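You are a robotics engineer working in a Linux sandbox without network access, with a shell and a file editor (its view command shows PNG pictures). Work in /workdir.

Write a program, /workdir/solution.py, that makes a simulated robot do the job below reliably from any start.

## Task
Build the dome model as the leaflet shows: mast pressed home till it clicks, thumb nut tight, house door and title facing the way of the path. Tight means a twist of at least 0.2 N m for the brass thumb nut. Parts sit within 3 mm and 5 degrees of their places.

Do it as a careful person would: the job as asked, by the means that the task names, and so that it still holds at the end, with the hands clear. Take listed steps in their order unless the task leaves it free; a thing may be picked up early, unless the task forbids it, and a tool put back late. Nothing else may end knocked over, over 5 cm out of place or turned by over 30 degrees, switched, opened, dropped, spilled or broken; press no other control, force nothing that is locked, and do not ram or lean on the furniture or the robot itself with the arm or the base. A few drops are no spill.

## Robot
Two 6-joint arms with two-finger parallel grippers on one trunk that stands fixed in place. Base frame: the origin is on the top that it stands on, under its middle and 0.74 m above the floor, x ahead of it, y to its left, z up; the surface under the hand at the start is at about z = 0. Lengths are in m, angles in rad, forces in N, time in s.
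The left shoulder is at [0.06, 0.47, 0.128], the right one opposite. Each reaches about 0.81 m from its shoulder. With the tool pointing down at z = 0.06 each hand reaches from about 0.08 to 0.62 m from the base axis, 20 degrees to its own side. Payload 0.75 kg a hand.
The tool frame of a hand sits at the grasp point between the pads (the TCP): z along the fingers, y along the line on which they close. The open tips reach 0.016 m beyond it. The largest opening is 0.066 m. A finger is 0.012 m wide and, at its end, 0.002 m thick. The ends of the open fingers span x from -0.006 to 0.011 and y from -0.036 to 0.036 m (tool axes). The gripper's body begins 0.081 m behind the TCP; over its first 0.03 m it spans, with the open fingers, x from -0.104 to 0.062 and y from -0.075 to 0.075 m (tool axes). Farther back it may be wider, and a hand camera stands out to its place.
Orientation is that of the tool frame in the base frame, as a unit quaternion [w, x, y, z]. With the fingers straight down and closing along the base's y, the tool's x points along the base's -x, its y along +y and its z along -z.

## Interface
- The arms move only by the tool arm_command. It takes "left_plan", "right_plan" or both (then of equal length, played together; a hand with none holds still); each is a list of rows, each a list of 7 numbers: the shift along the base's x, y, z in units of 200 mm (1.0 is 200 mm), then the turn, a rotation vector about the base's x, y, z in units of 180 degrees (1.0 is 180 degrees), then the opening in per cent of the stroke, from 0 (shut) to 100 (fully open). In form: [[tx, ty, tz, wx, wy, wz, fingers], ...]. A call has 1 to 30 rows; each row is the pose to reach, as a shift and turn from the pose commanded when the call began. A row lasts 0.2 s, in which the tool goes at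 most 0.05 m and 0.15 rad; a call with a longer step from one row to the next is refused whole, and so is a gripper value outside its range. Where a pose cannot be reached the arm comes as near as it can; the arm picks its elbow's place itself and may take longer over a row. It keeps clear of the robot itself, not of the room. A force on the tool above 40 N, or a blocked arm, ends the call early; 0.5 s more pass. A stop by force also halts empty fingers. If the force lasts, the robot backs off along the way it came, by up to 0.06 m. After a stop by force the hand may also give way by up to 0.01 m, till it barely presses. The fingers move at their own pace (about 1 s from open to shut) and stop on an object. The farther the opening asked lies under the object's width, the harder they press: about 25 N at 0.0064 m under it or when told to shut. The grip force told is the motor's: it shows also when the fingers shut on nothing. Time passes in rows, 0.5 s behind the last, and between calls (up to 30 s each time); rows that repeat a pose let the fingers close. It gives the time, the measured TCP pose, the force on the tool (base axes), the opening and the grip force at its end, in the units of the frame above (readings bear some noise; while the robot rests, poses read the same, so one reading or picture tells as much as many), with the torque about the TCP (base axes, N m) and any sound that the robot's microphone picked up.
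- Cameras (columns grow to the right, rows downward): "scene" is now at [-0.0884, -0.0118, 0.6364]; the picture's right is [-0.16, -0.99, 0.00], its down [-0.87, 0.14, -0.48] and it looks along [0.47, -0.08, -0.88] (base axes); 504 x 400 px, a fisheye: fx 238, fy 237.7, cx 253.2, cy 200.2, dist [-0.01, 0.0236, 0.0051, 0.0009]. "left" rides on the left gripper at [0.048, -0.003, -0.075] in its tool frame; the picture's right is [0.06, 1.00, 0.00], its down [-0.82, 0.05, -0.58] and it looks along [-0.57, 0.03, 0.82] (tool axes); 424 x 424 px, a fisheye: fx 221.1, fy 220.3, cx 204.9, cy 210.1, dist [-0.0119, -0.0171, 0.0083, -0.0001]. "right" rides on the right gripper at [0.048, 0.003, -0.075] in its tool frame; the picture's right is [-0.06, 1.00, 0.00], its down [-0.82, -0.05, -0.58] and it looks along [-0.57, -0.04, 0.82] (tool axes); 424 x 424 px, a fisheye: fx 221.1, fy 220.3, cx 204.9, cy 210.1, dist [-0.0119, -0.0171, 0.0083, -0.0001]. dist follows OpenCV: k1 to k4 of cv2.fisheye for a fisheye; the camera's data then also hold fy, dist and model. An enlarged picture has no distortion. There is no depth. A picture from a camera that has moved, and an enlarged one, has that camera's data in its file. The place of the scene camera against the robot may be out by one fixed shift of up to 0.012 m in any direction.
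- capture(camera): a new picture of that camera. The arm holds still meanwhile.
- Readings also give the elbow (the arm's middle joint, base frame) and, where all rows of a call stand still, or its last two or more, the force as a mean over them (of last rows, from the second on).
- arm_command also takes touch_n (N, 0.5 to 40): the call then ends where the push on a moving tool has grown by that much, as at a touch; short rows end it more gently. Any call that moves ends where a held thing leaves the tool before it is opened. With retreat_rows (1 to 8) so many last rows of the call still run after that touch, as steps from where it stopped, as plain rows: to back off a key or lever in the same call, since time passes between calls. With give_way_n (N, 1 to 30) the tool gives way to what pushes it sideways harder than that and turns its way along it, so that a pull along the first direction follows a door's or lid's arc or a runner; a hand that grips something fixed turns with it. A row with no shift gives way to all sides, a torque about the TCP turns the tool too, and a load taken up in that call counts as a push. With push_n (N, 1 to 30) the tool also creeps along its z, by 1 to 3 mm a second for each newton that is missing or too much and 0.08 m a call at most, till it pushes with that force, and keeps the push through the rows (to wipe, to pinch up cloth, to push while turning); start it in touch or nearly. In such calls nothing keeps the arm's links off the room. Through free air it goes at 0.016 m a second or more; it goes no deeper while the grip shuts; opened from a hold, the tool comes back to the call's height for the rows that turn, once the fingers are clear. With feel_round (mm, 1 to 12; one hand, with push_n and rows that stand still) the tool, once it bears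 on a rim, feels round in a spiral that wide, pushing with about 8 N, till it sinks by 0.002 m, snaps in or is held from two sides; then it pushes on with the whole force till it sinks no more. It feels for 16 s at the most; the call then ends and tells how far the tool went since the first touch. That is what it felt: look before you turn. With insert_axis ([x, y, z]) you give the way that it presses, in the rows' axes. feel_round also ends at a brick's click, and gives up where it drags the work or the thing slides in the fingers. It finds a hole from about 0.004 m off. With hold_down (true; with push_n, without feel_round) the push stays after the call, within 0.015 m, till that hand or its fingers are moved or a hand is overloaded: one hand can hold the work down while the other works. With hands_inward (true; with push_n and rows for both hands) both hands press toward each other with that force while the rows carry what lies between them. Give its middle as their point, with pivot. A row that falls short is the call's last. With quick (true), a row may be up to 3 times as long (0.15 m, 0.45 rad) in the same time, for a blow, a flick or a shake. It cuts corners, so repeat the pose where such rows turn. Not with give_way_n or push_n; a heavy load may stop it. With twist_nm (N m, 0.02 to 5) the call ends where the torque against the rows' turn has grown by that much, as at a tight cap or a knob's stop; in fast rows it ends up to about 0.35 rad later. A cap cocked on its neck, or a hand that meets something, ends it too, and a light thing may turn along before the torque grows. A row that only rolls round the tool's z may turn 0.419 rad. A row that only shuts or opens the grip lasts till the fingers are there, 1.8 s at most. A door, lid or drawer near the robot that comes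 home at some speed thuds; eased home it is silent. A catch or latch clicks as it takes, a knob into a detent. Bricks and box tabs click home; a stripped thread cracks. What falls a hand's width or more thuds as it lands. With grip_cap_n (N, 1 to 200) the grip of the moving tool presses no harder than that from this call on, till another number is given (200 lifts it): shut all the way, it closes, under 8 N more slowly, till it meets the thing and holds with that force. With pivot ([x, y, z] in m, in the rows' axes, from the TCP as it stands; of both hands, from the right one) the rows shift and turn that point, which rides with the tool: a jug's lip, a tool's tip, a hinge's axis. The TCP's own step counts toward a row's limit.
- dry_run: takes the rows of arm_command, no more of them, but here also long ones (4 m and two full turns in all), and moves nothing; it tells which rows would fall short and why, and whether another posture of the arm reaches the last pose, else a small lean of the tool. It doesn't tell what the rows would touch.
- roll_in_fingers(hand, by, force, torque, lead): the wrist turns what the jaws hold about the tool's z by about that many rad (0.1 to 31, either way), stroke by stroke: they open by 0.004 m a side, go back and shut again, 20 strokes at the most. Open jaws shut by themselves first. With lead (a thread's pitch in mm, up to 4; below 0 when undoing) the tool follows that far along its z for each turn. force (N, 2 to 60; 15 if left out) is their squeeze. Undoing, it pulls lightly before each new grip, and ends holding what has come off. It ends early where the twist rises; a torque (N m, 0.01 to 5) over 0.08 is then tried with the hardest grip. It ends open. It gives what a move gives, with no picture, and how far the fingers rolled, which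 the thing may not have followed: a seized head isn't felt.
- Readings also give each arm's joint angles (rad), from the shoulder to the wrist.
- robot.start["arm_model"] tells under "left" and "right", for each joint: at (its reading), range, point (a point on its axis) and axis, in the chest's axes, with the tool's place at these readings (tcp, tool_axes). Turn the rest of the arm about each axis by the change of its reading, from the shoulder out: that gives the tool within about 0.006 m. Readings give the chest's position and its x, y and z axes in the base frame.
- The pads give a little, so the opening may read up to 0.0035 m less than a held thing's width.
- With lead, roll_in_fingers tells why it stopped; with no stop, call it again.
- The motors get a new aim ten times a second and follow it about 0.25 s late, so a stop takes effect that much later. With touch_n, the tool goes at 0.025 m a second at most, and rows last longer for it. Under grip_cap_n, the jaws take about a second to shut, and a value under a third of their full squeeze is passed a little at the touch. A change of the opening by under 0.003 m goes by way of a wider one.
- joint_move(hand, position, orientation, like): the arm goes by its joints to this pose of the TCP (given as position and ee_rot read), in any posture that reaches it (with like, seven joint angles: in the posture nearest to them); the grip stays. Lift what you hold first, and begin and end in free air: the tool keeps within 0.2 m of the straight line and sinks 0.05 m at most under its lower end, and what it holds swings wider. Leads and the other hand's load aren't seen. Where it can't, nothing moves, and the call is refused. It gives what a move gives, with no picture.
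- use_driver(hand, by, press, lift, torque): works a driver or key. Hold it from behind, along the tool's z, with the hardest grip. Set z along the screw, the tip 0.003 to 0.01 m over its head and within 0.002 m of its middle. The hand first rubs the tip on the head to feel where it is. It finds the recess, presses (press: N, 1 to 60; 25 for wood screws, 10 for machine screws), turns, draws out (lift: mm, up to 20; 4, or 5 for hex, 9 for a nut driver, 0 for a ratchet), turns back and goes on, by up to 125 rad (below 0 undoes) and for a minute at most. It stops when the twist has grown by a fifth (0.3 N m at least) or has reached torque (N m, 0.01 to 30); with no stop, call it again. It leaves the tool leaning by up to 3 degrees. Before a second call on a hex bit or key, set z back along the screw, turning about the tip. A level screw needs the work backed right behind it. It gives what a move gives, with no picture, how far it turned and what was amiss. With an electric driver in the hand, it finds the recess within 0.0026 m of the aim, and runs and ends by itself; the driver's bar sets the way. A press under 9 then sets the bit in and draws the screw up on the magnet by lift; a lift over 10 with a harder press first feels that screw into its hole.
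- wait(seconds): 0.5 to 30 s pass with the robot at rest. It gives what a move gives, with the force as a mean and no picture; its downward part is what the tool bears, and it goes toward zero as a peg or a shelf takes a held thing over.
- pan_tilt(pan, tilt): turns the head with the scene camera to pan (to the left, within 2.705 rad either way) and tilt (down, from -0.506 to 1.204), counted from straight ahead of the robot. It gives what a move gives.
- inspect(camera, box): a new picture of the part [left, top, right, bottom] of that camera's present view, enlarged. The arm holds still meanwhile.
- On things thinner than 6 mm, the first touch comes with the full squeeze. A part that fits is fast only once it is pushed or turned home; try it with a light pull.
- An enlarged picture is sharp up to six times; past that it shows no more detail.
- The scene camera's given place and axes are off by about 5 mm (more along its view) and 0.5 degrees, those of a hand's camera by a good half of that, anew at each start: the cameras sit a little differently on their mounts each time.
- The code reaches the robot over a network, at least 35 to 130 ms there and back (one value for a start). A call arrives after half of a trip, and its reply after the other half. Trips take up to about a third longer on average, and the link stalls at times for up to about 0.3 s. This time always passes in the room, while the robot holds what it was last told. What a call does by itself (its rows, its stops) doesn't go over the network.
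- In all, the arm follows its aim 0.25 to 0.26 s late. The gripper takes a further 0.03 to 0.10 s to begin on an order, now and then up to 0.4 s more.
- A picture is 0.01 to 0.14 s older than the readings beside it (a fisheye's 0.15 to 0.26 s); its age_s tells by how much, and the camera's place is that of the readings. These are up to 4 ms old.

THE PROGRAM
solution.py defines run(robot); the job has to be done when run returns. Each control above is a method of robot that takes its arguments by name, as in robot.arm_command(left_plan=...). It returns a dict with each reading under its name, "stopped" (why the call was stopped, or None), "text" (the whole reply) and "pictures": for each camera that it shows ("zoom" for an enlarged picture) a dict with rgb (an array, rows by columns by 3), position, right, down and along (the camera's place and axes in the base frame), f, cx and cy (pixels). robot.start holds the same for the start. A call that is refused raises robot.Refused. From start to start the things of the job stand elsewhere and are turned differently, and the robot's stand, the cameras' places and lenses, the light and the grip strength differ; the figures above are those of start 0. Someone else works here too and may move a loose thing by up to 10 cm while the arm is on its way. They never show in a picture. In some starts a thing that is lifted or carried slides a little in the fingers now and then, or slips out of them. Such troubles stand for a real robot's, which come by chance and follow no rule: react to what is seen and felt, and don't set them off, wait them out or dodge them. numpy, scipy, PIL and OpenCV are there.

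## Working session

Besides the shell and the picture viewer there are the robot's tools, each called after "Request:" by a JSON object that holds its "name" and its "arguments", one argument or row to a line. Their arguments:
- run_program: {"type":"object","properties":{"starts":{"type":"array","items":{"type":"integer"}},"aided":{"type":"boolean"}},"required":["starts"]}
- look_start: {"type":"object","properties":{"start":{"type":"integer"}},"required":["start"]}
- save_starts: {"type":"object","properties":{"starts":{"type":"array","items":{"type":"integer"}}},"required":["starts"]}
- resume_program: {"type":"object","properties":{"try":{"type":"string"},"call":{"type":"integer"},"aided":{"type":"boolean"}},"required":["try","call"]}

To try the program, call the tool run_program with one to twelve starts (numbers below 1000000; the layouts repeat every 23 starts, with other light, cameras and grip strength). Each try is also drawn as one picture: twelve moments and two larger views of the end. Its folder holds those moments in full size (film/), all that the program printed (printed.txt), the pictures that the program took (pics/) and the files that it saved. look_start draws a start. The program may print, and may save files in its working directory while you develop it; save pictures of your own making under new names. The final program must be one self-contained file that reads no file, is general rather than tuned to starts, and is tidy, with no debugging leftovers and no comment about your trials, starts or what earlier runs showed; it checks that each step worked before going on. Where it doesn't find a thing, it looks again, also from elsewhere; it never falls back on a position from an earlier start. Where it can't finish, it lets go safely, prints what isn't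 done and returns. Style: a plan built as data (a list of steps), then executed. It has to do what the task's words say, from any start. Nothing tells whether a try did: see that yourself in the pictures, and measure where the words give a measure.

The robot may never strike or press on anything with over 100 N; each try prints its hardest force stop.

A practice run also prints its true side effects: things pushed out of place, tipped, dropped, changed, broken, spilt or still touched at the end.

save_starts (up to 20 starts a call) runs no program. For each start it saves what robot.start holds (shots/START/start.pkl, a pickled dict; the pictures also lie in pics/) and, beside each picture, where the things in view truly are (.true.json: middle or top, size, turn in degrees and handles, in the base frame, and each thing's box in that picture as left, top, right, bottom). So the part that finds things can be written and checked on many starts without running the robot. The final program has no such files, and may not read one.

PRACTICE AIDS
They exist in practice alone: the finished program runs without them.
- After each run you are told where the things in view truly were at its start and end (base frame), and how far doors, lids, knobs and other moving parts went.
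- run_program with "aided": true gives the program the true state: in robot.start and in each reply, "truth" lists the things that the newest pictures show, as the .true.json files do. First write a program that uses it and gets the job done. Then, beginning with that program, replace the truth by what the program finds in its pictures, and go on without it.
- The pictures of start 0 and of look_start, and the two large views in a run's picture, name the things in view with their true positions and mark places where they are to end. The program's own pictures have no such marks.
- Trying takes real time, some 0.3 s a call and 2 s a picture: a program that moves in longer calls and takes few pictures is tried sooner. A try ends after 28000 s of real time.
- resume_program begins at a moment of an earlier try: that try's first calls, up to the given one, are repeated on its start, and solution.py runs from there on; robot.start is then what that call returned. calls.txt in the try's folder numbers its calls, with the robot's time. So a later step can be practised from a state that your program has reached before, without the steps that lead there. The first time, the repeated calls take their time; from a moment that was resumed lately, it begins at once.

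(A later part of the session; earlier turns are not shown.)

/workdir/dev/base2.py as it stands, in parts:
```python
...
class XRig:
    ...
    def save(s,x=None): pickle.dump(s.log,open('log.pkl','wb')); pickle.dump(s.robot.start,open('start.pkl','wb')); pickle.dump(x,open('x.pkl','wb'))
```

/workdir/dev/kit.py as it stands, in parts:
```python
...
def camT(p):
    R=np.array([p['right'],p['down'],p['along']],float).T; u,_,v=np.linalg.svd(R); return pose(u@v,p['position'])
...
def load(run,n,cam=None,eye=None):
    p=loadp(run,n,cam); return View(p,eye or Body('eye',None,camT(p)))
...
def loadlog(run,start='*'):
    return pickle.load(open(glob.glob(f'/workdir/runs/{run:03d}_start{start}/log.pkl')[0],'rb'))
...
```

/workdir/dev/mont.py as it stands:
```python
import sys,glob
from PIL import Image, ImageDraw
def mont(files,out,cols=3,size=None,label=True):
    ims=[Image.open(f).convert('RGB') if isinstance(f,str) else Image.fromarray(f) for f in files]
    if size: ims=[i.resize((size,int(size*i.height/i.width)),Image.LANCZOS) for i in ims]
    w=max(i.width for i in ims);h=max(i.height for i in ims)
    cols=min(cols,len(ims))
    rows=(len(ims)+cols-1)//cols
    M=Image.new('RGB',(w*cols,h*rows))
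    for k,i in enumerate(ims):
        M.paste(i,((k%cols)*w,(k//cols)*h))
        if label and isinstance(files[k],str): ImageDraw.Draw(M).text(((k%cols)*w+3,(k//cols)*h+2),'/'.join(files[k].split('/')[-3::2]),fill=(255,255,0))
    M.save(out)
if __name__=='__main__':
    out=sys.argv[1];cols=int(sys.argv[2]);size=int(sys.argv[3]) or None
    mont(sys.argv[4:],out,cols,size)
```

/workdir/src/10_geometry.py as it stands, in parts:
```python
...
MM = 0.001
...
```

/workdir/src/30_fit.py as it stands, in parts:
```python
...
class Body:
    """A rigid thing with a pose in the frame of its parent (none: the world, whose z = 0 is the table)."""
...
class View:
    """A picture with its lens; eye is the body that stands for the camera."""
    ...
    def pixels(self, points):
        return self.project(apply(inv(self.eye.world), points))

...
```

```bash
cd /workdir; cat src/40_kinematics.py src/45_arm.py; cat dev/base2.py dev/mk.sh dev/kit.py
```

```text
# ---------------------------------------------------------------- the arms

JOINTS = [0, 1, 3, 4, 5, 6]


def angle_about(axis, a, b):
    """The turn about the axis that takes direction a nearest to direction b."""
    return float(np.arctan2(axis @ cross(a, b), a @ b - (a @ axis) * (b @ axis)))


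def gap_between(here, there):
    """The shift and the turn from one pose to another, in base axes."""
    return np.r_[there[:3, 3] - here[:3, 3], rotvec(there[:3, :3] @ here[:3, :3].T)]


def moved_by(T, six):
    return pose(rot(six[3:]) @ T[:3, :3], T[:3, 3] + six[:3])


def tool_reading(reply, side):
    w, x, y, z = reply[side + "_ee_rot"]
    return pose(Rotation.from_quat([x, y, z, w]).as_matrix(), reply[side + "_position"])


def camera_reading(picture):
    return pose(squared_up([picture["right"], picture["down"], picture["along"]]), picture["position"])


class Linkage:
    """The kinematics of one arm, in the base frame."""

    def __init__(self, model, chest):
        self.limits = np.array(model["range"])[JOINTS]
        self.points, self.axes = np.array(model["point"])[JOINTS] + chest, unit(np.array(model["axis"])[JOINTS])
        self.tool = pose(squared_up(model["tool_axes"]), np.array(model["tcp"]) + chest)
        tool, self.points, axes = self.frames(-np.array(model["at"])[JOINTS])
        # With all joints at zero the arm stands upright in one plane; this takes the rounding out of the model.
        self.points[:, 1], self.points[2:, 0] = self.points[1, 1], self.points[2, 0]
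        self.axes, self.tool = np.round(axes), pose(np.round(tool), (*self.points[2, :2], tool[2, 3]))
        self.shoulder = self.points[1]
        self.wrist = apply(inv(self.tool), self.points[4])

    def frames(self, q):
        """The tool's pose, and each joint's point and axis."""
        R, t, points, axes = np.eye(3), np.zeros(3), np.empty((6, 3)), np.empty((6, 3))
        for i, (point, axis) in enumerate(zip(self.points, self.axes)):
            points[i], axes[i] = R @ point + t, R @ axis
            R = R @ rot(axis * q[i])
            t = points[i] - R @ point
        return pose(R, t) @ self.tool, points, axes

    def forward(self, q):
        return self.frames(q)[0]

    def jacobian(self, q):
        T, points, axes = self.frames(q)
        return T, np.c_[np.cross(axes, T[:3, 3] - points), axes].T

    def inverse(self, goal):
        """The joint angles, elbow up and wrist bent down, that put the tool at the goal; None if it is too far."""
        axes, elbow = self.axes, self.points[2]
        upper, lower, span = elbow - self.shoulder, self.points[4] - elbow, apply(goal, self.wrist) - self.shoulder
        bend = (span @ span - upper @ upper - lower @ lower) / (2 * norm(upper) * norm(lower))
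        if abs(bend) >= 1:
            return None
        q = np.zeros(6)
        q[0] = angle_about(axes[0], cross(axes[1], UP), span)
        q[2] = np.arccos(bend) - angle_about(axes[2], upper, lower)
        R = rot(axes[0] * q[0])
        q[1] = angle_about(axes[1], upper + rot(axes[2] * q[2]) @ lower, R.T @ span)
        rest = (R @ rot(axes[1] * q[1]) @ rot(axes[2] * q[2])).T @ goal[:3, :3] @ self.tool[:3, :3].T
        q[4] = angle_between(axes[5], rest @ axes[5])
        R = rot(axes[4] * q[4])
        q[3] = angle_about(axes[3], R @ axes[5], rest @ axes[5])
        q[5] = angle_about(axes[5], axes[4], (rot(axes[3] * q[3]) @ R).T @ rest @ axes[4])
        return q


STROKE = 66 * MM
FINGERS = {side: Shape(finger_faces(side)) for side in (1, -1)}
FINGERTIPS = np.array([(x, y, 16) for x in (-2, 8) for y in (-15, 15)]) * MM
ROW_UNITS = np.array([0.2, 0.2, 0.2, np.pi, np.pi, np.pi])
DEAD_BAND = np.array([3.5, 9.0, 5.5, 3.0, 1.2, 3.5]) / 1000
PLAY = spread(0.8, 0.5, 0.3, 0.15)


class Trouble(Exception):
    """A step went wrong in a way that looking again and trying afresh may mend."""


class Arm:
    """One arm: where its hand truly is, and how to bring it to a pose in spite of soft, sticky joints.

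    The true pose differs from the reading by a shift of the base, an offset in each joint and some play in the
    hand; these fifteen errors are learnt from the pictures. lag is how far each joint's aim leads the joint.
    """

    def __init__(self, rig, side):
        start = rig.robot.start
        self.rig, self.side = rig, side
        self.link = Linkage(start["arm_model"][side], np.array(start["chest position"]))
        self.hand = Body(side + " hand")
        self.fingers = {s: Body("finger", shape, parent=self.hand) for s, shape in FINGERS.items()}
        mount = inv(tool_reading(start, side)) @ camera_reading(start["pictures"][side])
        self.eye = Body(side + " camera", T=mount, parent=self.hand)
        self.errors = np.zeros(15)
        self.cov = block_diag(np.diag([8, 8, 3]) ** 2 * MM ** 2, np.diag([1.5, 1, 1, 3, 2, 3]) ** 2 * DEG ** 2, PLAY)
        self.lag, self.opening, self.held = np.zeros(6), STROKE, None
        self.read(start)

    def read(self, reply):
        """Takes the readings; the tool's position is told more finely than the joints, so it refines them."""
        q = np.array(reply[self.side + "_joint angles"])[JOINTS]
        T, J = self.link.jacobian(q)
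        miss = reply[self.side + "_position"] - T[:3, 3]
        self.q = q + J[:3].T @ np.linalg.solve(J[:3] @ J[:3].T + 0.01 * np.eye(3), miss)
        self.gap, self.force = reply[self.side + "_finger_gap"], np.array(reply[self.side + "_wrist_force"])
        self.hand.T = self.pose_at(self.q)
        for side, finger in self.fingers.items():
            finger.T = shift(0, side * self.gap / 2)

    def pose_at(self, q):
        return shift(*self.errors[:3]) @ self.link.forward(q + self.errors[3:9]) @ nudge(self.errors[9:])

    def angles_for(self, T):
        """The joint readings at which the hand is truly at this pose, or None."""
        q = self.link.inverse(shift(*-self.errors[:3]) @ T @ inv(nudge(self.errors[9:])))
        return None if q is None else q - self.errors[3:9]

    def _slopes(self):
        T, J = self.link.jacobian(self.q + self.errors[3:9])
        return np.c_[block_diag(T[:3, :3].T, T[:3, :3].T) @ np.c_[np.eye(6, 3), J], np.eye(6)]

    def doubt(self):
        slopes = self._slopes()
        return slopes @ self.cov @ slopes.T

    def learn(self, left):
        """Takes in the hand's pose as a fit has set it; left is the covariance that the fit leaves."""
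        seen, before = self.hand.T, self.doubt()
        gain = self.cov @ self._slopes().T @ np.linalg.inv(before)
        self.errors += gain @ six_of(inv(self.pose_at(self.q)) @ seen)
        self.errors[9:] = six_of(nudge(self.errors[9:]) @ inv(self.pose_at(self.q)) @ seen)
        self.cov -= gain @ (before - left) @ gain.T
        self.cov[9:, 9:] += 0.1 * PLAY

    def forget_play(self):
        self.errors[9:] = 0
        self.cov = block_diag(self.cov[:9, :9], PLAY)
        self.hand.T = self.pose_at(self.q)

    def steps_between(self, q0, q1, stride=0.04, turn=0.12):
        """Joint angles from q0 to q1, near enough to each other to be rows."""
        poses = [self.link.forward(q0 + (q1 - q0) * t) for t in np.linspace(0, 1, 7)]
        gaps = 6 * np.array([gap_between(a, b) for a, b in zip(poses, poses[1:])])
        count = max(np.linalg.norm(gaps[:, :3], axis=1).max() / stride, np.linalg.norm(gaps[:, 3:], axis=1).max() / turn)
        return list(np.linspace(q0, q1, int(count) + 2)[1:])

    def line_to(self, goal, stride=0.02):
        gap = gap_between(self.hand.T, goal)
        count = int(max(norm(gap[:3]) / stride, norm(gap[3:]) / 0.06)) + 1
        path = [self.angles_for(moved_by(self.hand.T, gap * (i + 1) / count)) for i in range(count)]
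        if any(q is None for q in path) or np.abs(np.diff([self.q] + path, axis=0)).max() > 0.6:
            raise Trouble(f"the {self.side} arm cannot reach along a straight line")
        return path

    def drive(self, path, rest=0, touching=False, **options):
        """Moves through these joint angles, leading each joint by its dead band. Returns the last reply."""
        aims, lag, before = [], self.lag, self.q
        for q in path:
            way = np.sign(q - before) * (np.abs(q - before) > 2e-4)
            lag = np.where(way * lag < np.abs(way) * DEAD_BAND, way * DEAD_BAND, lag)
            aims.append(q + lag)
            before = q
        aims += [before + lag] * rest
        for first in range(0, len(aims), 30):
            reply = self.aim(aims[first:first + 30], touching, **options)
            if reply["stopped"]:
                break
        return reply

    def aim(self, aims, touching=False, **options):
        q, base = self.q, self.link.forward(self.q + self.lag)
        rows = [[*(gap_between(base, self.link.forward(a)) / ROW_UNITS).tolist(), 100 * self.opening / STROKE] for a in aims]
        reply = self.rig.call("arm_command", **{self.side + "_plan": rows}, **options)
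        self.lag = aims[-1] - self.q
        if reply["stopped"] or "out of reach" in reply["text"]:
            reply["stopped"], self.lag = reply["stopped"] or "out of reach", np.zeros(6)
        elif not touching:
            turned = self.q - (aims[-2] if len(aims) > 1 else q)
            moving = (np.abs(self.q - q) > 1e-3) & (np.abs(self.lag) > 2 * DEAD_BAND)
            self.lag = np.clip(self.lag, -DEAD_BAND, DEAD_BAND)
        return reply

    def miss(self, goal, points=FINGERTIPS):
        """How far these points of the hand are from where the goal puts them."""
        return np.linalg.norm(apply(goal, points) - apply(self.hand.T, points), axis=1).max()

import pickle, time
U=np.array([MM]*3+[DEG]*3); np.set_printoptions(precision=2,suppress=True,linewidth=200)
def down(yaw,tilt=0,side=0): return turn_z(yaw*DEG)@turn_y(-tilt*DEG)@turn_x(side*DEG)@np.diag([-1.,1,-1,1])
class XRig:
    def __init__(s,robot):
        s.robot=robot; s.log=[]; s.n=0; s.arms={}
        s.arms={h:Arm(s,h) for h in ('left','right')}
    def call(s,name,**k):
        r=getattr(s.robot,name)(**k); s.n+=1
        if 'left_position' in r:
            for a in s.arms.values(): a.read(r)
        s.log.append((s.n,name,dict(k),dict(r),{h:a.q for h,a in s.arms.items()}))
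        return r
    def save(s,x=None): pickle.dump(s.log,open('log.pkl','wb')); pickle.dump(s.robot.start,open('start.pkl','wb')); pickle.dump(x,open('x.pkl','wb'))
#!/bin/bash
# usage: mk.sh file...   (experiment = src modules up to 49 + given dev files)
cd /workdir; cat src/[0-4]*.py "$@" > solution.py; python -m py_compile solution.py && wc -l solution.py
import sys,json,glob,pickle,time,os
sys.path.insert(0,'/workdir/dev')
for _f in sorted(glob.glob('/workdir/src/[0-9]*.py')): exec(compile(open(_f).read(),_f,'exec'))
from PIL import Image
from mont import mont
np.set_printoptions(precision=2,suppress=True,linewidth=160)
def camT(p):
    R=np.array([p['right'],p['down'],p['along']],float).T; u,_,v=np.linalg.svd(R); return pose(u@v,p['position'])
def loadp(run,n,cam=None):
    f=glob.glob(f'/workdir/runs/{run:03d}_*/pics/{n:03d}_{cam or "*"}.png')[0]
    p=json.load(open(f[:-4]+'.json')); p['rgb']=np.array(Image.open(f).convert('RGB')); return p
def load(run,n,cam=None,eye=None):
    p=loadp(run,n,cam); return View(p,eye or Body('eye',None,camT(p)))
def overlay(v,bodies,scene=(),k=2,crop=None):
    im=cv2.resize(v.rgb,None,fx=k,fy=k,interpolation=cv2.INTER_CUBIC)
    o=Outline(v,bodies,scene,most=3000)
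    if len(o.owner):
        P,px,ac=o.place(); off,mer=o.search(px,ac,4)
        good=(mer*np.exp(-0.5*(off/1.2)**2)).max(1)>0.06
        for p,gd in zip(px,good):
            q=((p+0.5)*k-0.5); cv2.circle(im,(int(round(q[0]*8)),int(round(q[1]*8))),6,(0,255,255) if gd else (255,0,255),-1,cv2.LINE_AA,3)
    if crop: im=im[crop[1]*k:crop[3]*k,crop[0]*k:crop[2]*k]
    return im
def ortho(v,F,xr,yr,res,grid=10):
    xs=np.arange(xr[0],xr[1],res); ys=np.arange(yr[1],yr[0],-res)
    X,Y=np.meshgrid(xs,ys); uv=v.pixels(apply(F,np.c_[X.ravel(),Y.ravel(),np.zeros(X.size)]*MM)).astype(np.float32).reshape(*X.shape,2)
    im=cv2.remap(v.rgb,uv[...,0],uv[...,1],cv2.INTER_CUBIC); o=im.copy()
    gx=np.arange(np.ceil(xr[0]/grid),xr[1]/grid)*grid; gy=np.arange(np.ceil(yr[0]/grid),yr[1]/grid)*grid
    for x in gx: c=int(round((x-xr[0])/res)); cv2.line(o,(c,0),(c,len(ys)),(255,255,255),1)
    for y in gy: c=int(round((yr[1]-y)/res)); cv2.line(o,(0,c),(len(xs),c),(255,255,255),1)
    im=cv2.addWeighted(im,0.8,o,0.2,0)
    for x in gx: cv2.putText(im,f'{x:.0f}',(int(round((x-xr[0])/res))-8,10),0,0.35,(255,255,0))
    for y in gy: cv2.putText(im,f'{y:.0f}',(0,int(round((yr[1]-y)/res))+3),0,0.35,(255,255,0))
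    return im
def calibrate(views,builders,p,names,free,scene=(),rounds=((10,3),(6,1.5),(4,1),(3,0.7)),fixed=(),psig=3.0):
    """builders: {body: f(p)->faces}; refines p[names] and the free poses"""
    bodies=list(builders)+list(fixed); fr=list(free); first=[b.T.copy() for b in fr]; sig=np.concatenate([np.sqrt(np.diag(free[b])) for b in fr]); p0=dict(p)
    def mk(q):
        cache={}
        for b,f in builders.items():
            if f not in cache: cache[f]=Shape(f(q))
        return {b:cache[f] for b,f in builders.items()}
    for reach,width in rounds:
        S=mk(p)
        for b in builders: b.shape=S[b]
        dS=[]
        for n in names:
            q=dict(p); q[n]+=0.01; S2=mk(q)
            dS.append([(S2[b].ends-b.shape.ends)/0.01 if b in builders and S2[b].ends.shape==b.shape.ends.shape else np.zeros_like(b.shape.ends) for b in bodies])
        rows=[]
        for v in views:
            sub=getattr(v,'only',bodies); o=Outline(v,sub,scene,most=1200)
            if not len(o.owner): continue
            o.owner=np.array([bodies.index(b) for b in sub])[o.owner]; o.bodies=bodies
            P,px,ac=o.place(); off,mer=o.search(px,ac,reach); J=o.slopes(P,px,ac,fr)*sig
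            R=np.array([(inv(v.eye.world)@b.world)[:3,:3] for b in bodies])[o.owner]
            Jp=np.zeros((len(P),len(names)))
            for k in range(len(names)):
                d=np.zeros((len(P),3))
                for i in range(len(bodies)):
                    m=o.owner==i; e=o.edge[m,0].astype(int); t=o.edge[m,1:]; d[m]=dS[k][i][e,0]*(1-t)+dS[k][i][e,1]*t
                Jp[:,k]=((v.project(P+0.001*np.einsum('nij,nj->ni',R,d))-px)*ac).sum(1)/0.001*psig
            rows.append((np.c_[J,Jp],off,mer))
        J,off,mer=(np.concatenate(x) for x in zip(*rows))
        moved=np.r_[np.concatenate([six_of(inv(T)@b.T) for T,b in zip(first,fr)])/sig,[(p[n]-p0[n])/psig for n in names]]
        x=np.zeros(J.shape[1])
        for w in np.geomspace(width,max(0.6,width/2),6):
            W=mer*np.exp(-0.5*((off-(J@x)[:,None])/w)**2); W/=W.sum(1,keepdims=True)+0.06; tr=0.3/(w*w+0.3)
            H=tr*(J.T*W.sum(1))@J+np.eye(len(x)); x=np.linalg.solve(H,tr*J.T@(W*off).sum(1)-moved)
        for b,s in zip(fr,(x[:len(sig)]*sig).reshape(-1,6)): b.T=b.T@nudge(s)
        for n,d in zip(names,x[len(sig):]*psig): p[n]+=d
    sd=np.sqrt(np.diag(np.linalg.inv(H)))[len(sig):]*psig
    print('rms',np.sqrt((W*(off-(J@x)[:,None])**2).sum()/W.sum()).round(2),'inl',W.sum(1).mean().round(2),' '.join(f'{n}={p[n]:.2f}({s:.2f})' for n,s in zip(names,sd)))
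    S=mk(p)
    for b in builders: b.shape=S[b]
    return p
def loadlog(run,start='*'):
    return pickle.load(open(glob.glob(f'/workdir/runs/{run:03d}_start{start}/log.pkl')[0],'rb'))
def pics_of(L): return {n:(list(r['pictures'].values())[0],last,k) for n,name,k,r,last in L if r.get('pictures')}
U=np.array([MM]*3+[DEG]*3)
def sd(C): return np.sqrt(np.diag(C))/U
def plot(series,size=(800,260),title=''):
    im=np.full((size[1],size[0],3),255,np.uint8); A=np.concatenate([np.asarray(s,float) for s in series]); lo,hi=A.min(),A.max()+1e-9
    cols=[(200,0,0),(0,0,220),(0,150,0),(200,120,0),(150,0,150),(0,150,150),(90,90,90)]; st=10**np.floor(np.log10((hi-lo)/2)); st*=2 if (hi-lo)/st>12 else 1
    Y=lambda y:size[1]-8-(y-lo)/(hi-lo)*(size[1]-24)
    for y in np.arange(np.ceil(lo/st),hi/st)*st: cv2.line(im,(30,int(Y(y))),(size[0],int(Y(y))),(225,225,225)); cv2.putText(im,f'{y:g}',(0,int(Y(y))+3),0,0.35,(0,0,0))
    for s,c in zip(series,cols):
        p=np.c_[30+np.arange(len(s))*(size[0]-35)/max(len(s)-1,1),Y(np.asarray(s,float))].astype(np.int32); cv2.polylines(im,[p],False,c,1,cv2.LINE_AA)
        for x in p: cv2.circle(im,tuple(map(int,x)),1,c,-1)
    cv2.putText(im,title,(34,11),0,0.45,(0,0,0)); return im
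```

View /workdir/start0/pics/000_scene.png

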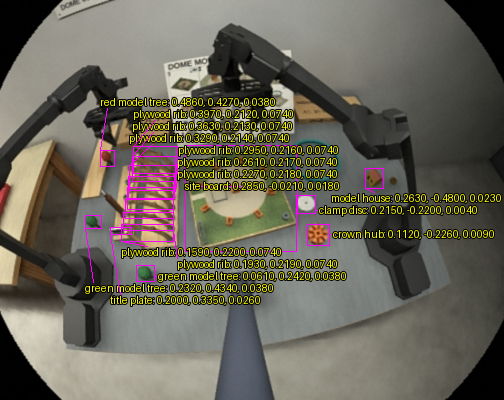

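```bash
cd /workdir; ls runs runs/014* v | head -120; cat runs/014*/calls.txt | head -20; python - <<'E'
import json
d=json.load(open('shots/0/pics/000_scene.true.json'))
for t in (d if isinstance(d,list) else d.get('things',d)): print(t)
E
```

```text
runs:
003_start1
004_start0
005_start0
006_start0
007_start0
008_start0
008_start5
009_start0
009_start5
010_start0
011_start0
011_start7
012_start0
012_start5
013_start0
014_start0

runs/014_start0:
calls.txt
film
film.png
log.pkl
pics
printed.txt
solution.py
start.pkl
x.pkl

v:
a.png
b.png
board.pkl
err0.pkl
eyes.pkl
grip.pkl
rack.pkl
1 2.0 s arm_command
2 4.6 s arm_command
3 5.5 s arm_command
4 6.5 s arm_command
5 7.5 s arm_command
6 8.5 s arm_command
7 9.5 s arm_command
8 10.5 s arm_command
9 11.4 s arm_command
10 12.4 s arm_command
11 13.4 s arm_command
12 14.4 s arm_command
13 15.4 s arm_command
14 16.3 s arm_command
15 17.3 s arm_command
16 18.3 s arm_command
17 19.3 s arm_command
18 20.3 s arm_command
19 21.3 s arm_command
20 22.2 s arm_command
{'name': 'site board', 'centre': [0.285, -0.021, 0.018], 'size': [0.3, 0.27, 0.036], 'yaw': -173.0, 'tilt': 0, 'foot_top_z': [0.0, 0.036], 'box': [185, 145, 296, 251]}
{'name': 'plywood rib', 'centre': [0.159, 0.22, 0.074], 'size': [0.096, 0.006, 0.131], 'yaw': -92.0, 'tilt': 0, 'foot_top_z': [0.009, 0.14], 'box': [121, 224, 173, 241]}
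{'name': 'plywood rib', 'centre': [0.193, 0.219, 0.074], 'size': [0.096, 0.006, 0.131], 'yaw': -92.0, 'tilt': 0, 'foot_top_z': [0.009, 0.14], 'box': [123, 212, 173, 230]}
{'name': 'plywood rib', 'centre': [0.227, 0.218, 0.074], 'size': [0.096, 0.006, 0.131], 'yaw': -92.0, 'tilt': 0, 'foot_top_z': [0.009, 0.14], 'box': [125, 199, 173, 218]}
{'name': 'plywood rib', 'centre': [0.261, 0.217, 0.074], 'size': [0.096, 0.006, 0.131], 'yaw': -92.0, 'tilt': 0, 'foot_top_z': [0.009, 0.14], 'box': [127, 187, 173, 209]}
{'name': 'plywood rib', 'centre': [0.295, 0.216, 0.074], 'size': [0.096, 0.006, 0.131], 'yaw': -92.0, 'tilt': 0, 'foot_top_z': [0.009, 0.14], 'box': [128, 176, 174, 198]}
{'name': 'plywood rib', 'centre': [0.329, 0.214, 0.074], 'size': [0.096, 0.006, 0.131], 'yaw': -92.0, 'tilt': 0, 'foot_top_z': [0.009, 0.14], 'box': [129, 165, 175, 190]}
{'name': 'plywood rib', 'centre': [0.363, 0.213, 0.074], 'size': [0.096, 0.006, 0.131], 'yaw': -92.0, 'tilt': 0, 'foot_top_z': [0.009, 0.14], 'box': [132, 156, 175, 181]}
{'name': 'plywood rib', 'centre': [0.397, 0.212, 0.074], 'size': [0.096, 0.006, 0.131], 'yaw': -92.0, 'tilt': 0, 'foot_top_z': [0.009, 0.14], 'box': [133, 146, 177, 173]}
{'name': 'green model tree', 'centre': [0.232, 0.434, 0.038], 'size': [0.035, 0.035, 0.076], 'yaw': 17.0, 'tilt': 0, 'foot_top_z': [0.0, 0.076], 'box': [85, 215, 101, 228]}
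{'name': 'green model tree', 'centre': [0.061, 0.242, 0.038], 'size': [0.035, 0.035, 0.076], 'yaw': 51.0, 'tilt': 0, 'foot_top_z': [0.0, 0.076], 'box': [136, 265, 154, 281]}
{'name': 'red model tree', 'centre': [0.486, 0.427, 0.038], 'size': [0.035, 0.035, 0.076], 'yaw': 133.0, 'tilt': 0, 'foot_top_z': [0.0, 0.076], 'box': [100, 150, 114, 166]}
{'name': 'title plate', 'centre': [0.2, 0.335, 0.026], 'size': [0.06, 0.004, 0.034], 'yaw': -90.0, 'tilt': 0, 'foot_top_z': [0.009, 0.043], 'box': [110, 227, 131, 234]}
{'name': 'model house', 'centre': [0.263, -0.48, 0.023], 'size': [0.044, 0.036, 0.046], 'yaw': -171.0, 'tilt': 0, 'foot_top_z': [0.0, 0.046], 'box': [365, 168, 383, 188]}
{'name': 'crown hub', 'centre': [0.112, -0.226, 0.009], 'size': [0.056, 0.056, 0.018], 'yaw': 94.0, 'tilt': 0, 'foot_top_z': [0.0, 0.019], 'box': [307, 224, 329, 245]}
{'name': 'clamp disc', 'centre': [0.215, -0.22, 0.004], 'size': [0.052, 0.052, 0.008], 'yaw': -76.0, 'tilt': 0, 'foot_top_z': [0.0, 0.008], 'box': [297, 195, 315, 213]}
```

```bash
cd /workdir; cat dev/mont.py; python - <<'E'
import sys; sys.path.insert(0,'dev')
from kit import *
ims=[]
for s in range(23):
    st=pickle.load(open(f'shots/{s}/start.pkl','rb')); p=st['pictures']['scene']
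    v=View(p,Body('e',None,camT(p)))
    xs=np.arange(720,-100,-2.6); ys=np.arange(620,-620,-2.6)
    X,Y=np.meshgrid(xs,ys,indexing='ij'); uv=v.pixels(np.c_[X.ravel(),Y.ravel(),np.full(X.size,15)]*MM).astype(np.float32).reshape(*X.shape,2)
    im=cv2.remap(v.rgb,uv[...,0],uv[...,1],cv2.INTER_CUBIC); cv2.putText(im,str(s),(5,20),0,0.7,(255,255,0),2); ims.append(im)
ims.append(ims[0]*0)
Image.fromarray(np.vstack([np.hstack(ims[i:i+4]) for i in range(0,12,4)])).save('v/a.png')
Image.fromarray(np.vstack([np.hstack(ims[i:i+4]) for i in range(12,24,4)])).save('v/b.png')
E
```

```text
import sys,glob
from PIL import Image, ImageDraw
def mont(files,out,cols=3,size=None,label=True):
    ims=[Image.open(f).convert('RGB') if isinstance(f,str) else Image.fromarray(f) for f in files]
    if size: ims=[i.resize((size,int(size*i.height/i.width)),Image.LANCZOS) for i in ims]
    w=max(i.width for i in ims);h=max(i.height for i in ims)
    cols=min(cols,len(ims))
    rows=(len(ims)+cols-1)//cols
    M=Image.new('RGB',(w*cols,h*rows))
    for k,i in enumerate(ims):
        M.paste(i,((k%cols)*w,(k//cols)*h))
        if label and isinstance(files[k],str): ImageDraw.Draw(M).text(((k%cols)*w+3,(k//cols)*h+2),'/'.join(files[k].split('/')[-3::2]),fill=(255,255,0))
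    M.save(out)
if __name__=='__main__':
    out=sys.argv[1];cols=int(sys.argv[2]);size=int(sys.argv[3]) or None
    mont(sys.argv[4:],out,cols,size)
```

View /workdir/v/a.png

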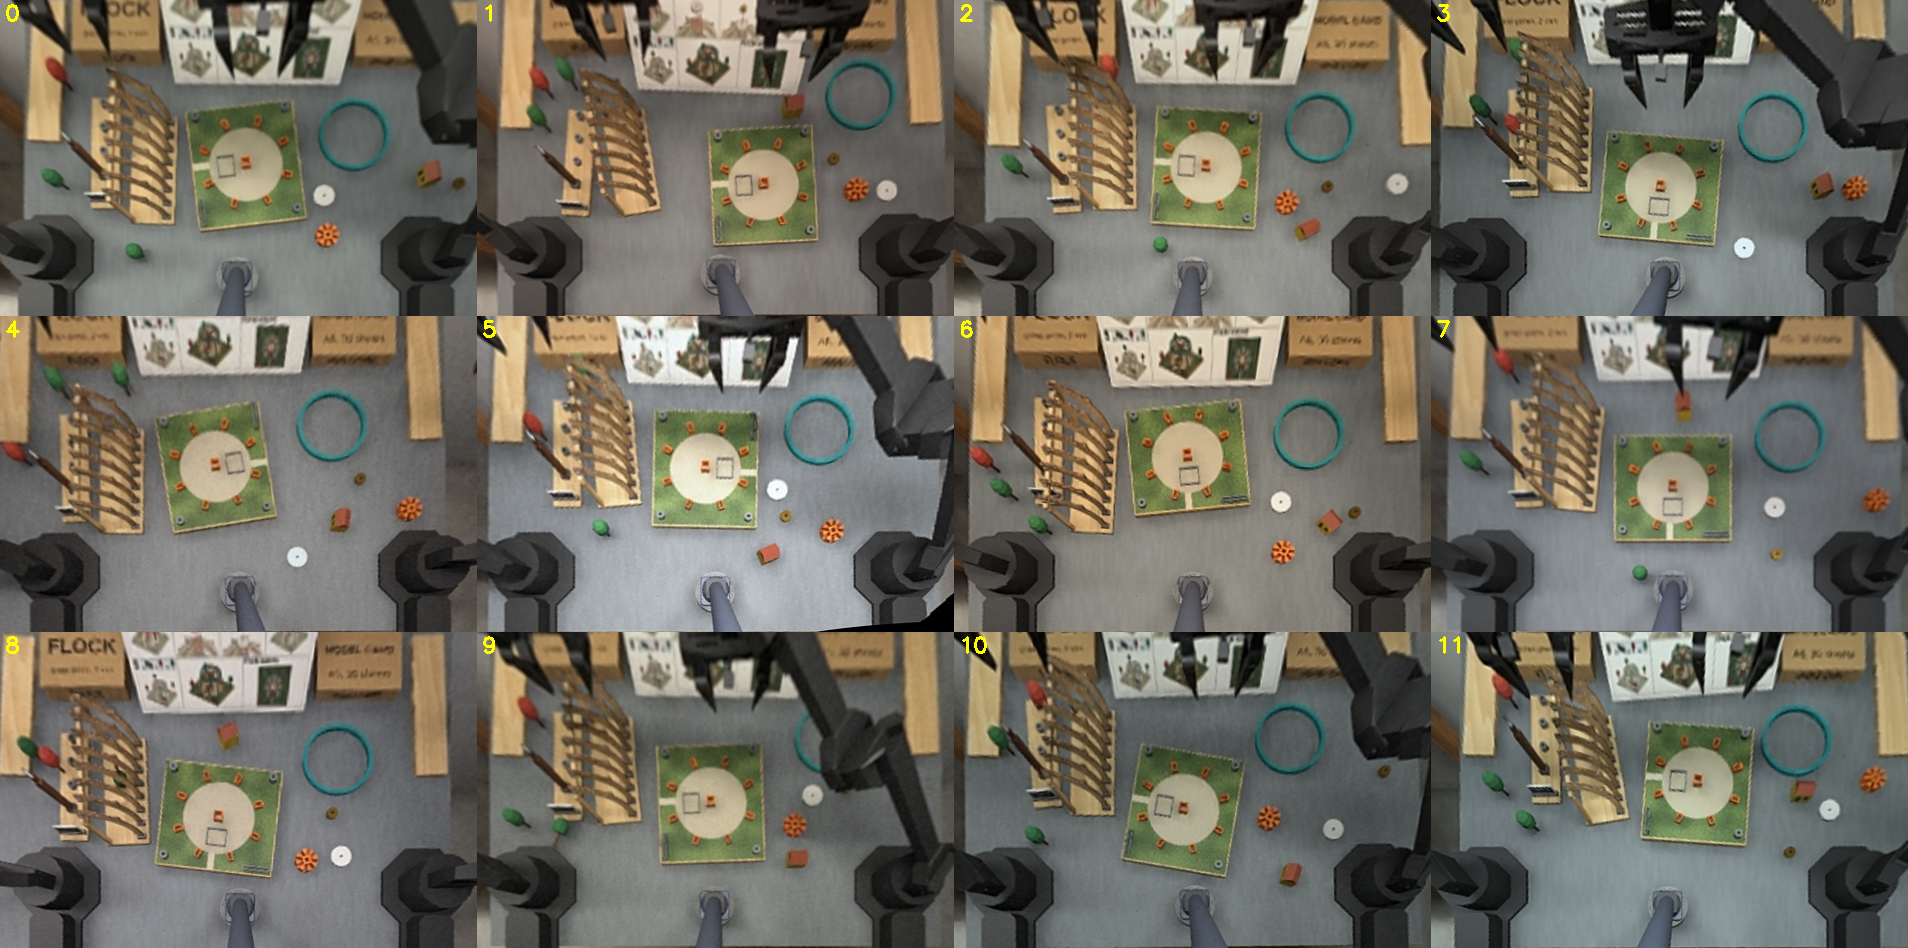

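View /workdir/v/b.png

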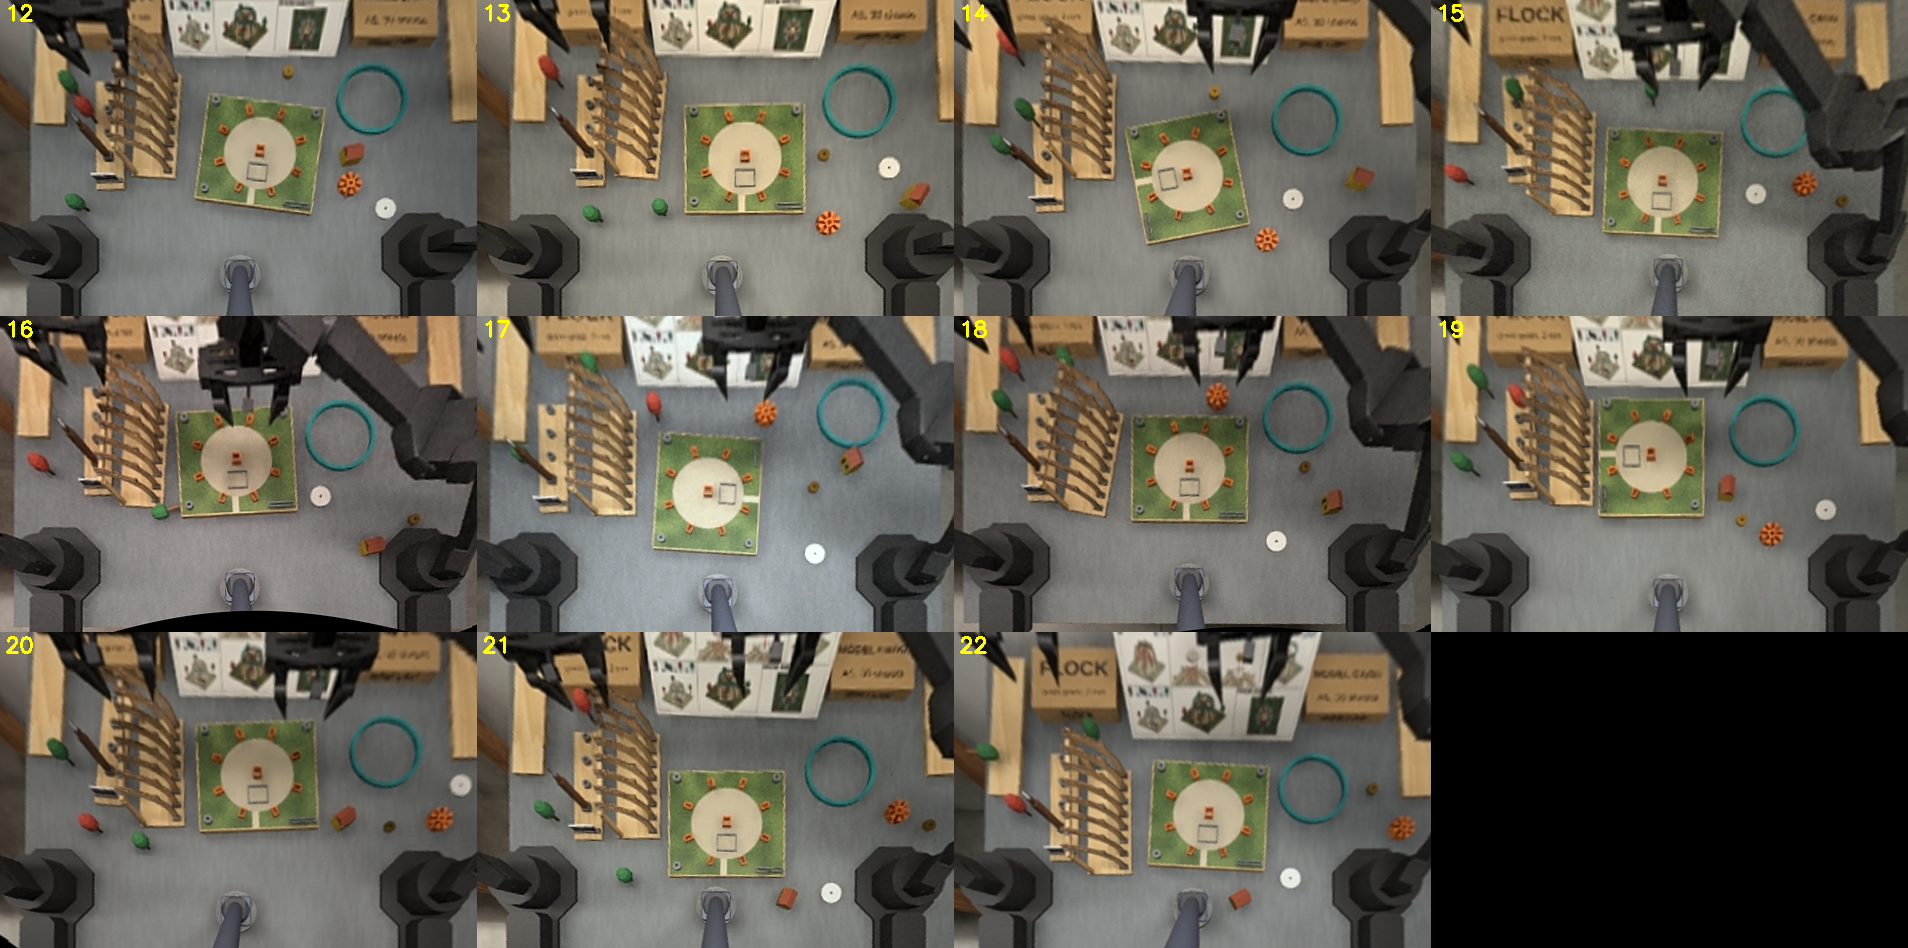

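```bash
cd /workdir; python - <<'E'
import json,glob
for s in range(23):
    seen={}
    for f in glob.glob(f'shots/{s}/pics/*.true.json'):
        d=json.load(open(f))
        for t in (d if isinstance(d,list) else d.get('things',d)):
            seen[(t['name'],tuple(t['centre']))]=t
    T=list(seen.values())
    def f(t): return '(%d,%d,%d%s)'%(*[round(x*1000) for x in t['centre']], '' if not t['tilt'] else ' t%d'%t['tilt'])
    b=[t for t in T if t['name']=='site board']
    print(s,'B',f(b[0]),b[0]['yaw'],'trees',*[t['name'][0]+f(t) for t in T if 'tree' in t['name']],*[t['name'].split()[-1]+f(t) for t in T if t['name'].split()[-1] not in('tree','rib','board')])
E
```

```text
0 B (285,-21,18) -173.0 trees g(232,434,38) g(61,242,38) r(486,427,38) plate(200,335,26) house(263,-480,23) hub(112,-226,9) disc(215,-220,4)
1 B (235,-112,18) -177.0 trees g(507,382,38) g(395,454,38) r(486,448,38) plate(185,382,26) house(439,-190,23) hub(225,-356,9) disc(225,-439,4)
2 B (284,-35,18) 176.0 trees g(78,77,38) g(273,435,38) r(508,199,38) plate(197,329,26) house(124,-295,23) hub(198,-246,9) disc(247,-539,4)
3 B (234,13,18) -95.0 trees g(414,449,38) g(547,354,38) r(360,359,47) plate(239,372,26) house(235,-401,23) hub(235,-491,9) disc(82,-203,4)
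4 B (325,59,18) 9.0 trees g(520,447,38) g(528,286,38) r(345,548,38) plate(212,425,26) house(184,-262,23) hub(216,-445,9) disc(95,-153,4)
5 B (321,22,18) -1.0 trees g(553,329,38) g(155,278,38) r(412,445,38) plate(250,385,26) house(100,-139,23) hub(162,-307,9) disc(273,-166,4)
6 B (350,16,18) -84.0 trees g(161,377,38) g(250,468,38) r(326,517,38) plate(255,380,26) house(183,-348,23) hub(110,-232,9) disc(242,-228,4)
7 B (268,3,18) -90.0 trees g(43,81,38) g(312,491,38) r(555,414,38) plate(243,378,26) house(476,-23,23) hub(243,-525,9) disc(225,-263,4)
8 B (234,56,18) -96.0 trees g(323,298,47 t166) g(388,518,38) r(356,460,47) plate(200,435,26) house(444,33,23) hub(129,-170,9) disc(142,-261,4)
9 B (267,10,18) -178.0 trees g(195,405,17 t90) g(216,491,38) r(480,456,38) plate(250,385,26) house(124,-210,23) hub(215,-207,9) disc(294,-255,4)
10 B (249,25,18) 169.0 trees g(409,469,38) g(172,383,38) r(504,368,47) plate(287,378,26) house(80,-246,23) hub(230,-196,9) disc(202,-365,4)
11 B (320,-76,18) 176.0 trees g(209,342,38) g(301,421,38) r(531,398,38) plate(297,317,26) house(299,-344,23) hub(335,-533,9) disc(258,-421,4)
12 B (313,-52,18) -98.0 trees g(178,395,38) g(469,412,38) r(401,367,47) plate(250,335,26) house(308,-284,23) hub(237,-283,9) disc(175,-377,4)
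13 B (297,-57,18) -90.0 trees g(163,148,38) g(147,310,38) r(492,411,38) plate(255,336,26) house(201,-480,23) hub(138,-269,9) disc(279,-425,4)
14 B (258,6,18) -169.0 trees g(315,456,38) g(393,390,47) r(561,437,38) plate(194,364,26) house(252,-435,23) hub(98,-200,9) disc(206,-270,4)
15 B (239,15,18) -93.0 trees g(443,372,47) g(454,40,38) r(245,521,38) plate(267,387,26) house(337,-425,23) hub(239,-357,9) disc(213,-230,4)
16 B (330,9,18) -87.0 trees g(203,190,17 t90) r(305,493,38) plate(269,371,26) house(112,-338,23) hub(362,-436,9) disc(246,-211,4) hoop(406,-263,5)
17 B (262,24,18) -3.0 trees g(338,480,38) g(560,313,38) r(462,156,38) plate(237,426,26) house(348,-348,23) hub(477,-126,9) disc(110,-257,4)
18 B (299,-1,18) -90.0 trees g(542,302,38) g(443,457,38) r(541,437,38) plate(241,386,26) house(211,-369,23) hub(491,-74,9) disc(116,-229,4)
19 B (354,45,18) -180.0 trees g(317,501,38) g(523,464,38) r(467,359,47) plate(274,378,26) house(273,-149,23) hub(161,-267,9) disc(226,-410,4)
20 B (345,-49,18) -88.0 trees g(382,425,38) g(166,227,38) r(209,351,38) plate(297,328,26) house(237,-266,23) hub(241,-514,9) disc(331,-571,4)
21 B (216,-27,18) -90.0 trees g(234,418,38) g(75,224,38) r(496,326,38) plate(200,335,26) house(24,-182,23) hub(252,-473,9) disc(42,-302,4)
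22 B (243,-41,18) -93.0 trees g(432,247,38) g(396,531,29 t90) r(252,428,38) plate(150,335,26) house(27,-121,23) hub(215,-546,9) disc(85,-255,4)
```

```bash
cd /workdir; python - <<'E'
import sys; sys.path.insert(0,'dev')
from kit import *
ims=[]
for s,c in ((8,'scene'),(4,'scene'),(8,'left'),(8,'right'),(4,'left'),(4,'right')):
    st=pickle.load(open(f'shots/{s}/start.pkl','rb')); p=st['pictures'][c]
    im=p['rgb']
    if c=='scene': im=cv2.resize(im[0:200,110:350],None,fx=2.5,fy=2.5,interpolation=cv2.INTER_CUBIC)
    ims.append(im)
mont(ims,'v/a.png',3)
L=loadlog(10)
for n,name,k,r,last in L:
    if name=='inspect':
        p=r['pictures']['zoom']; print(k,p['rgb'].shape,{a:b for a,b in p.items() if a!='rgb'}); break
E
```

```text
{'camera': 'right', 'box': [105, 150, 305, 350]} (424, 424, 3) {'position': array([ 0.28, -0.1 ,  0.16]), 'right': array([-1.  ,  0.07,  0.03]), 'down': array([0.07, 0.82, 0.57]), 'along': array([ 0.02,  0.57, -0.82]), 'f': 362.8, 'cx': 211.6, 'cy': 117.8, 'age_s': 0.2}
```

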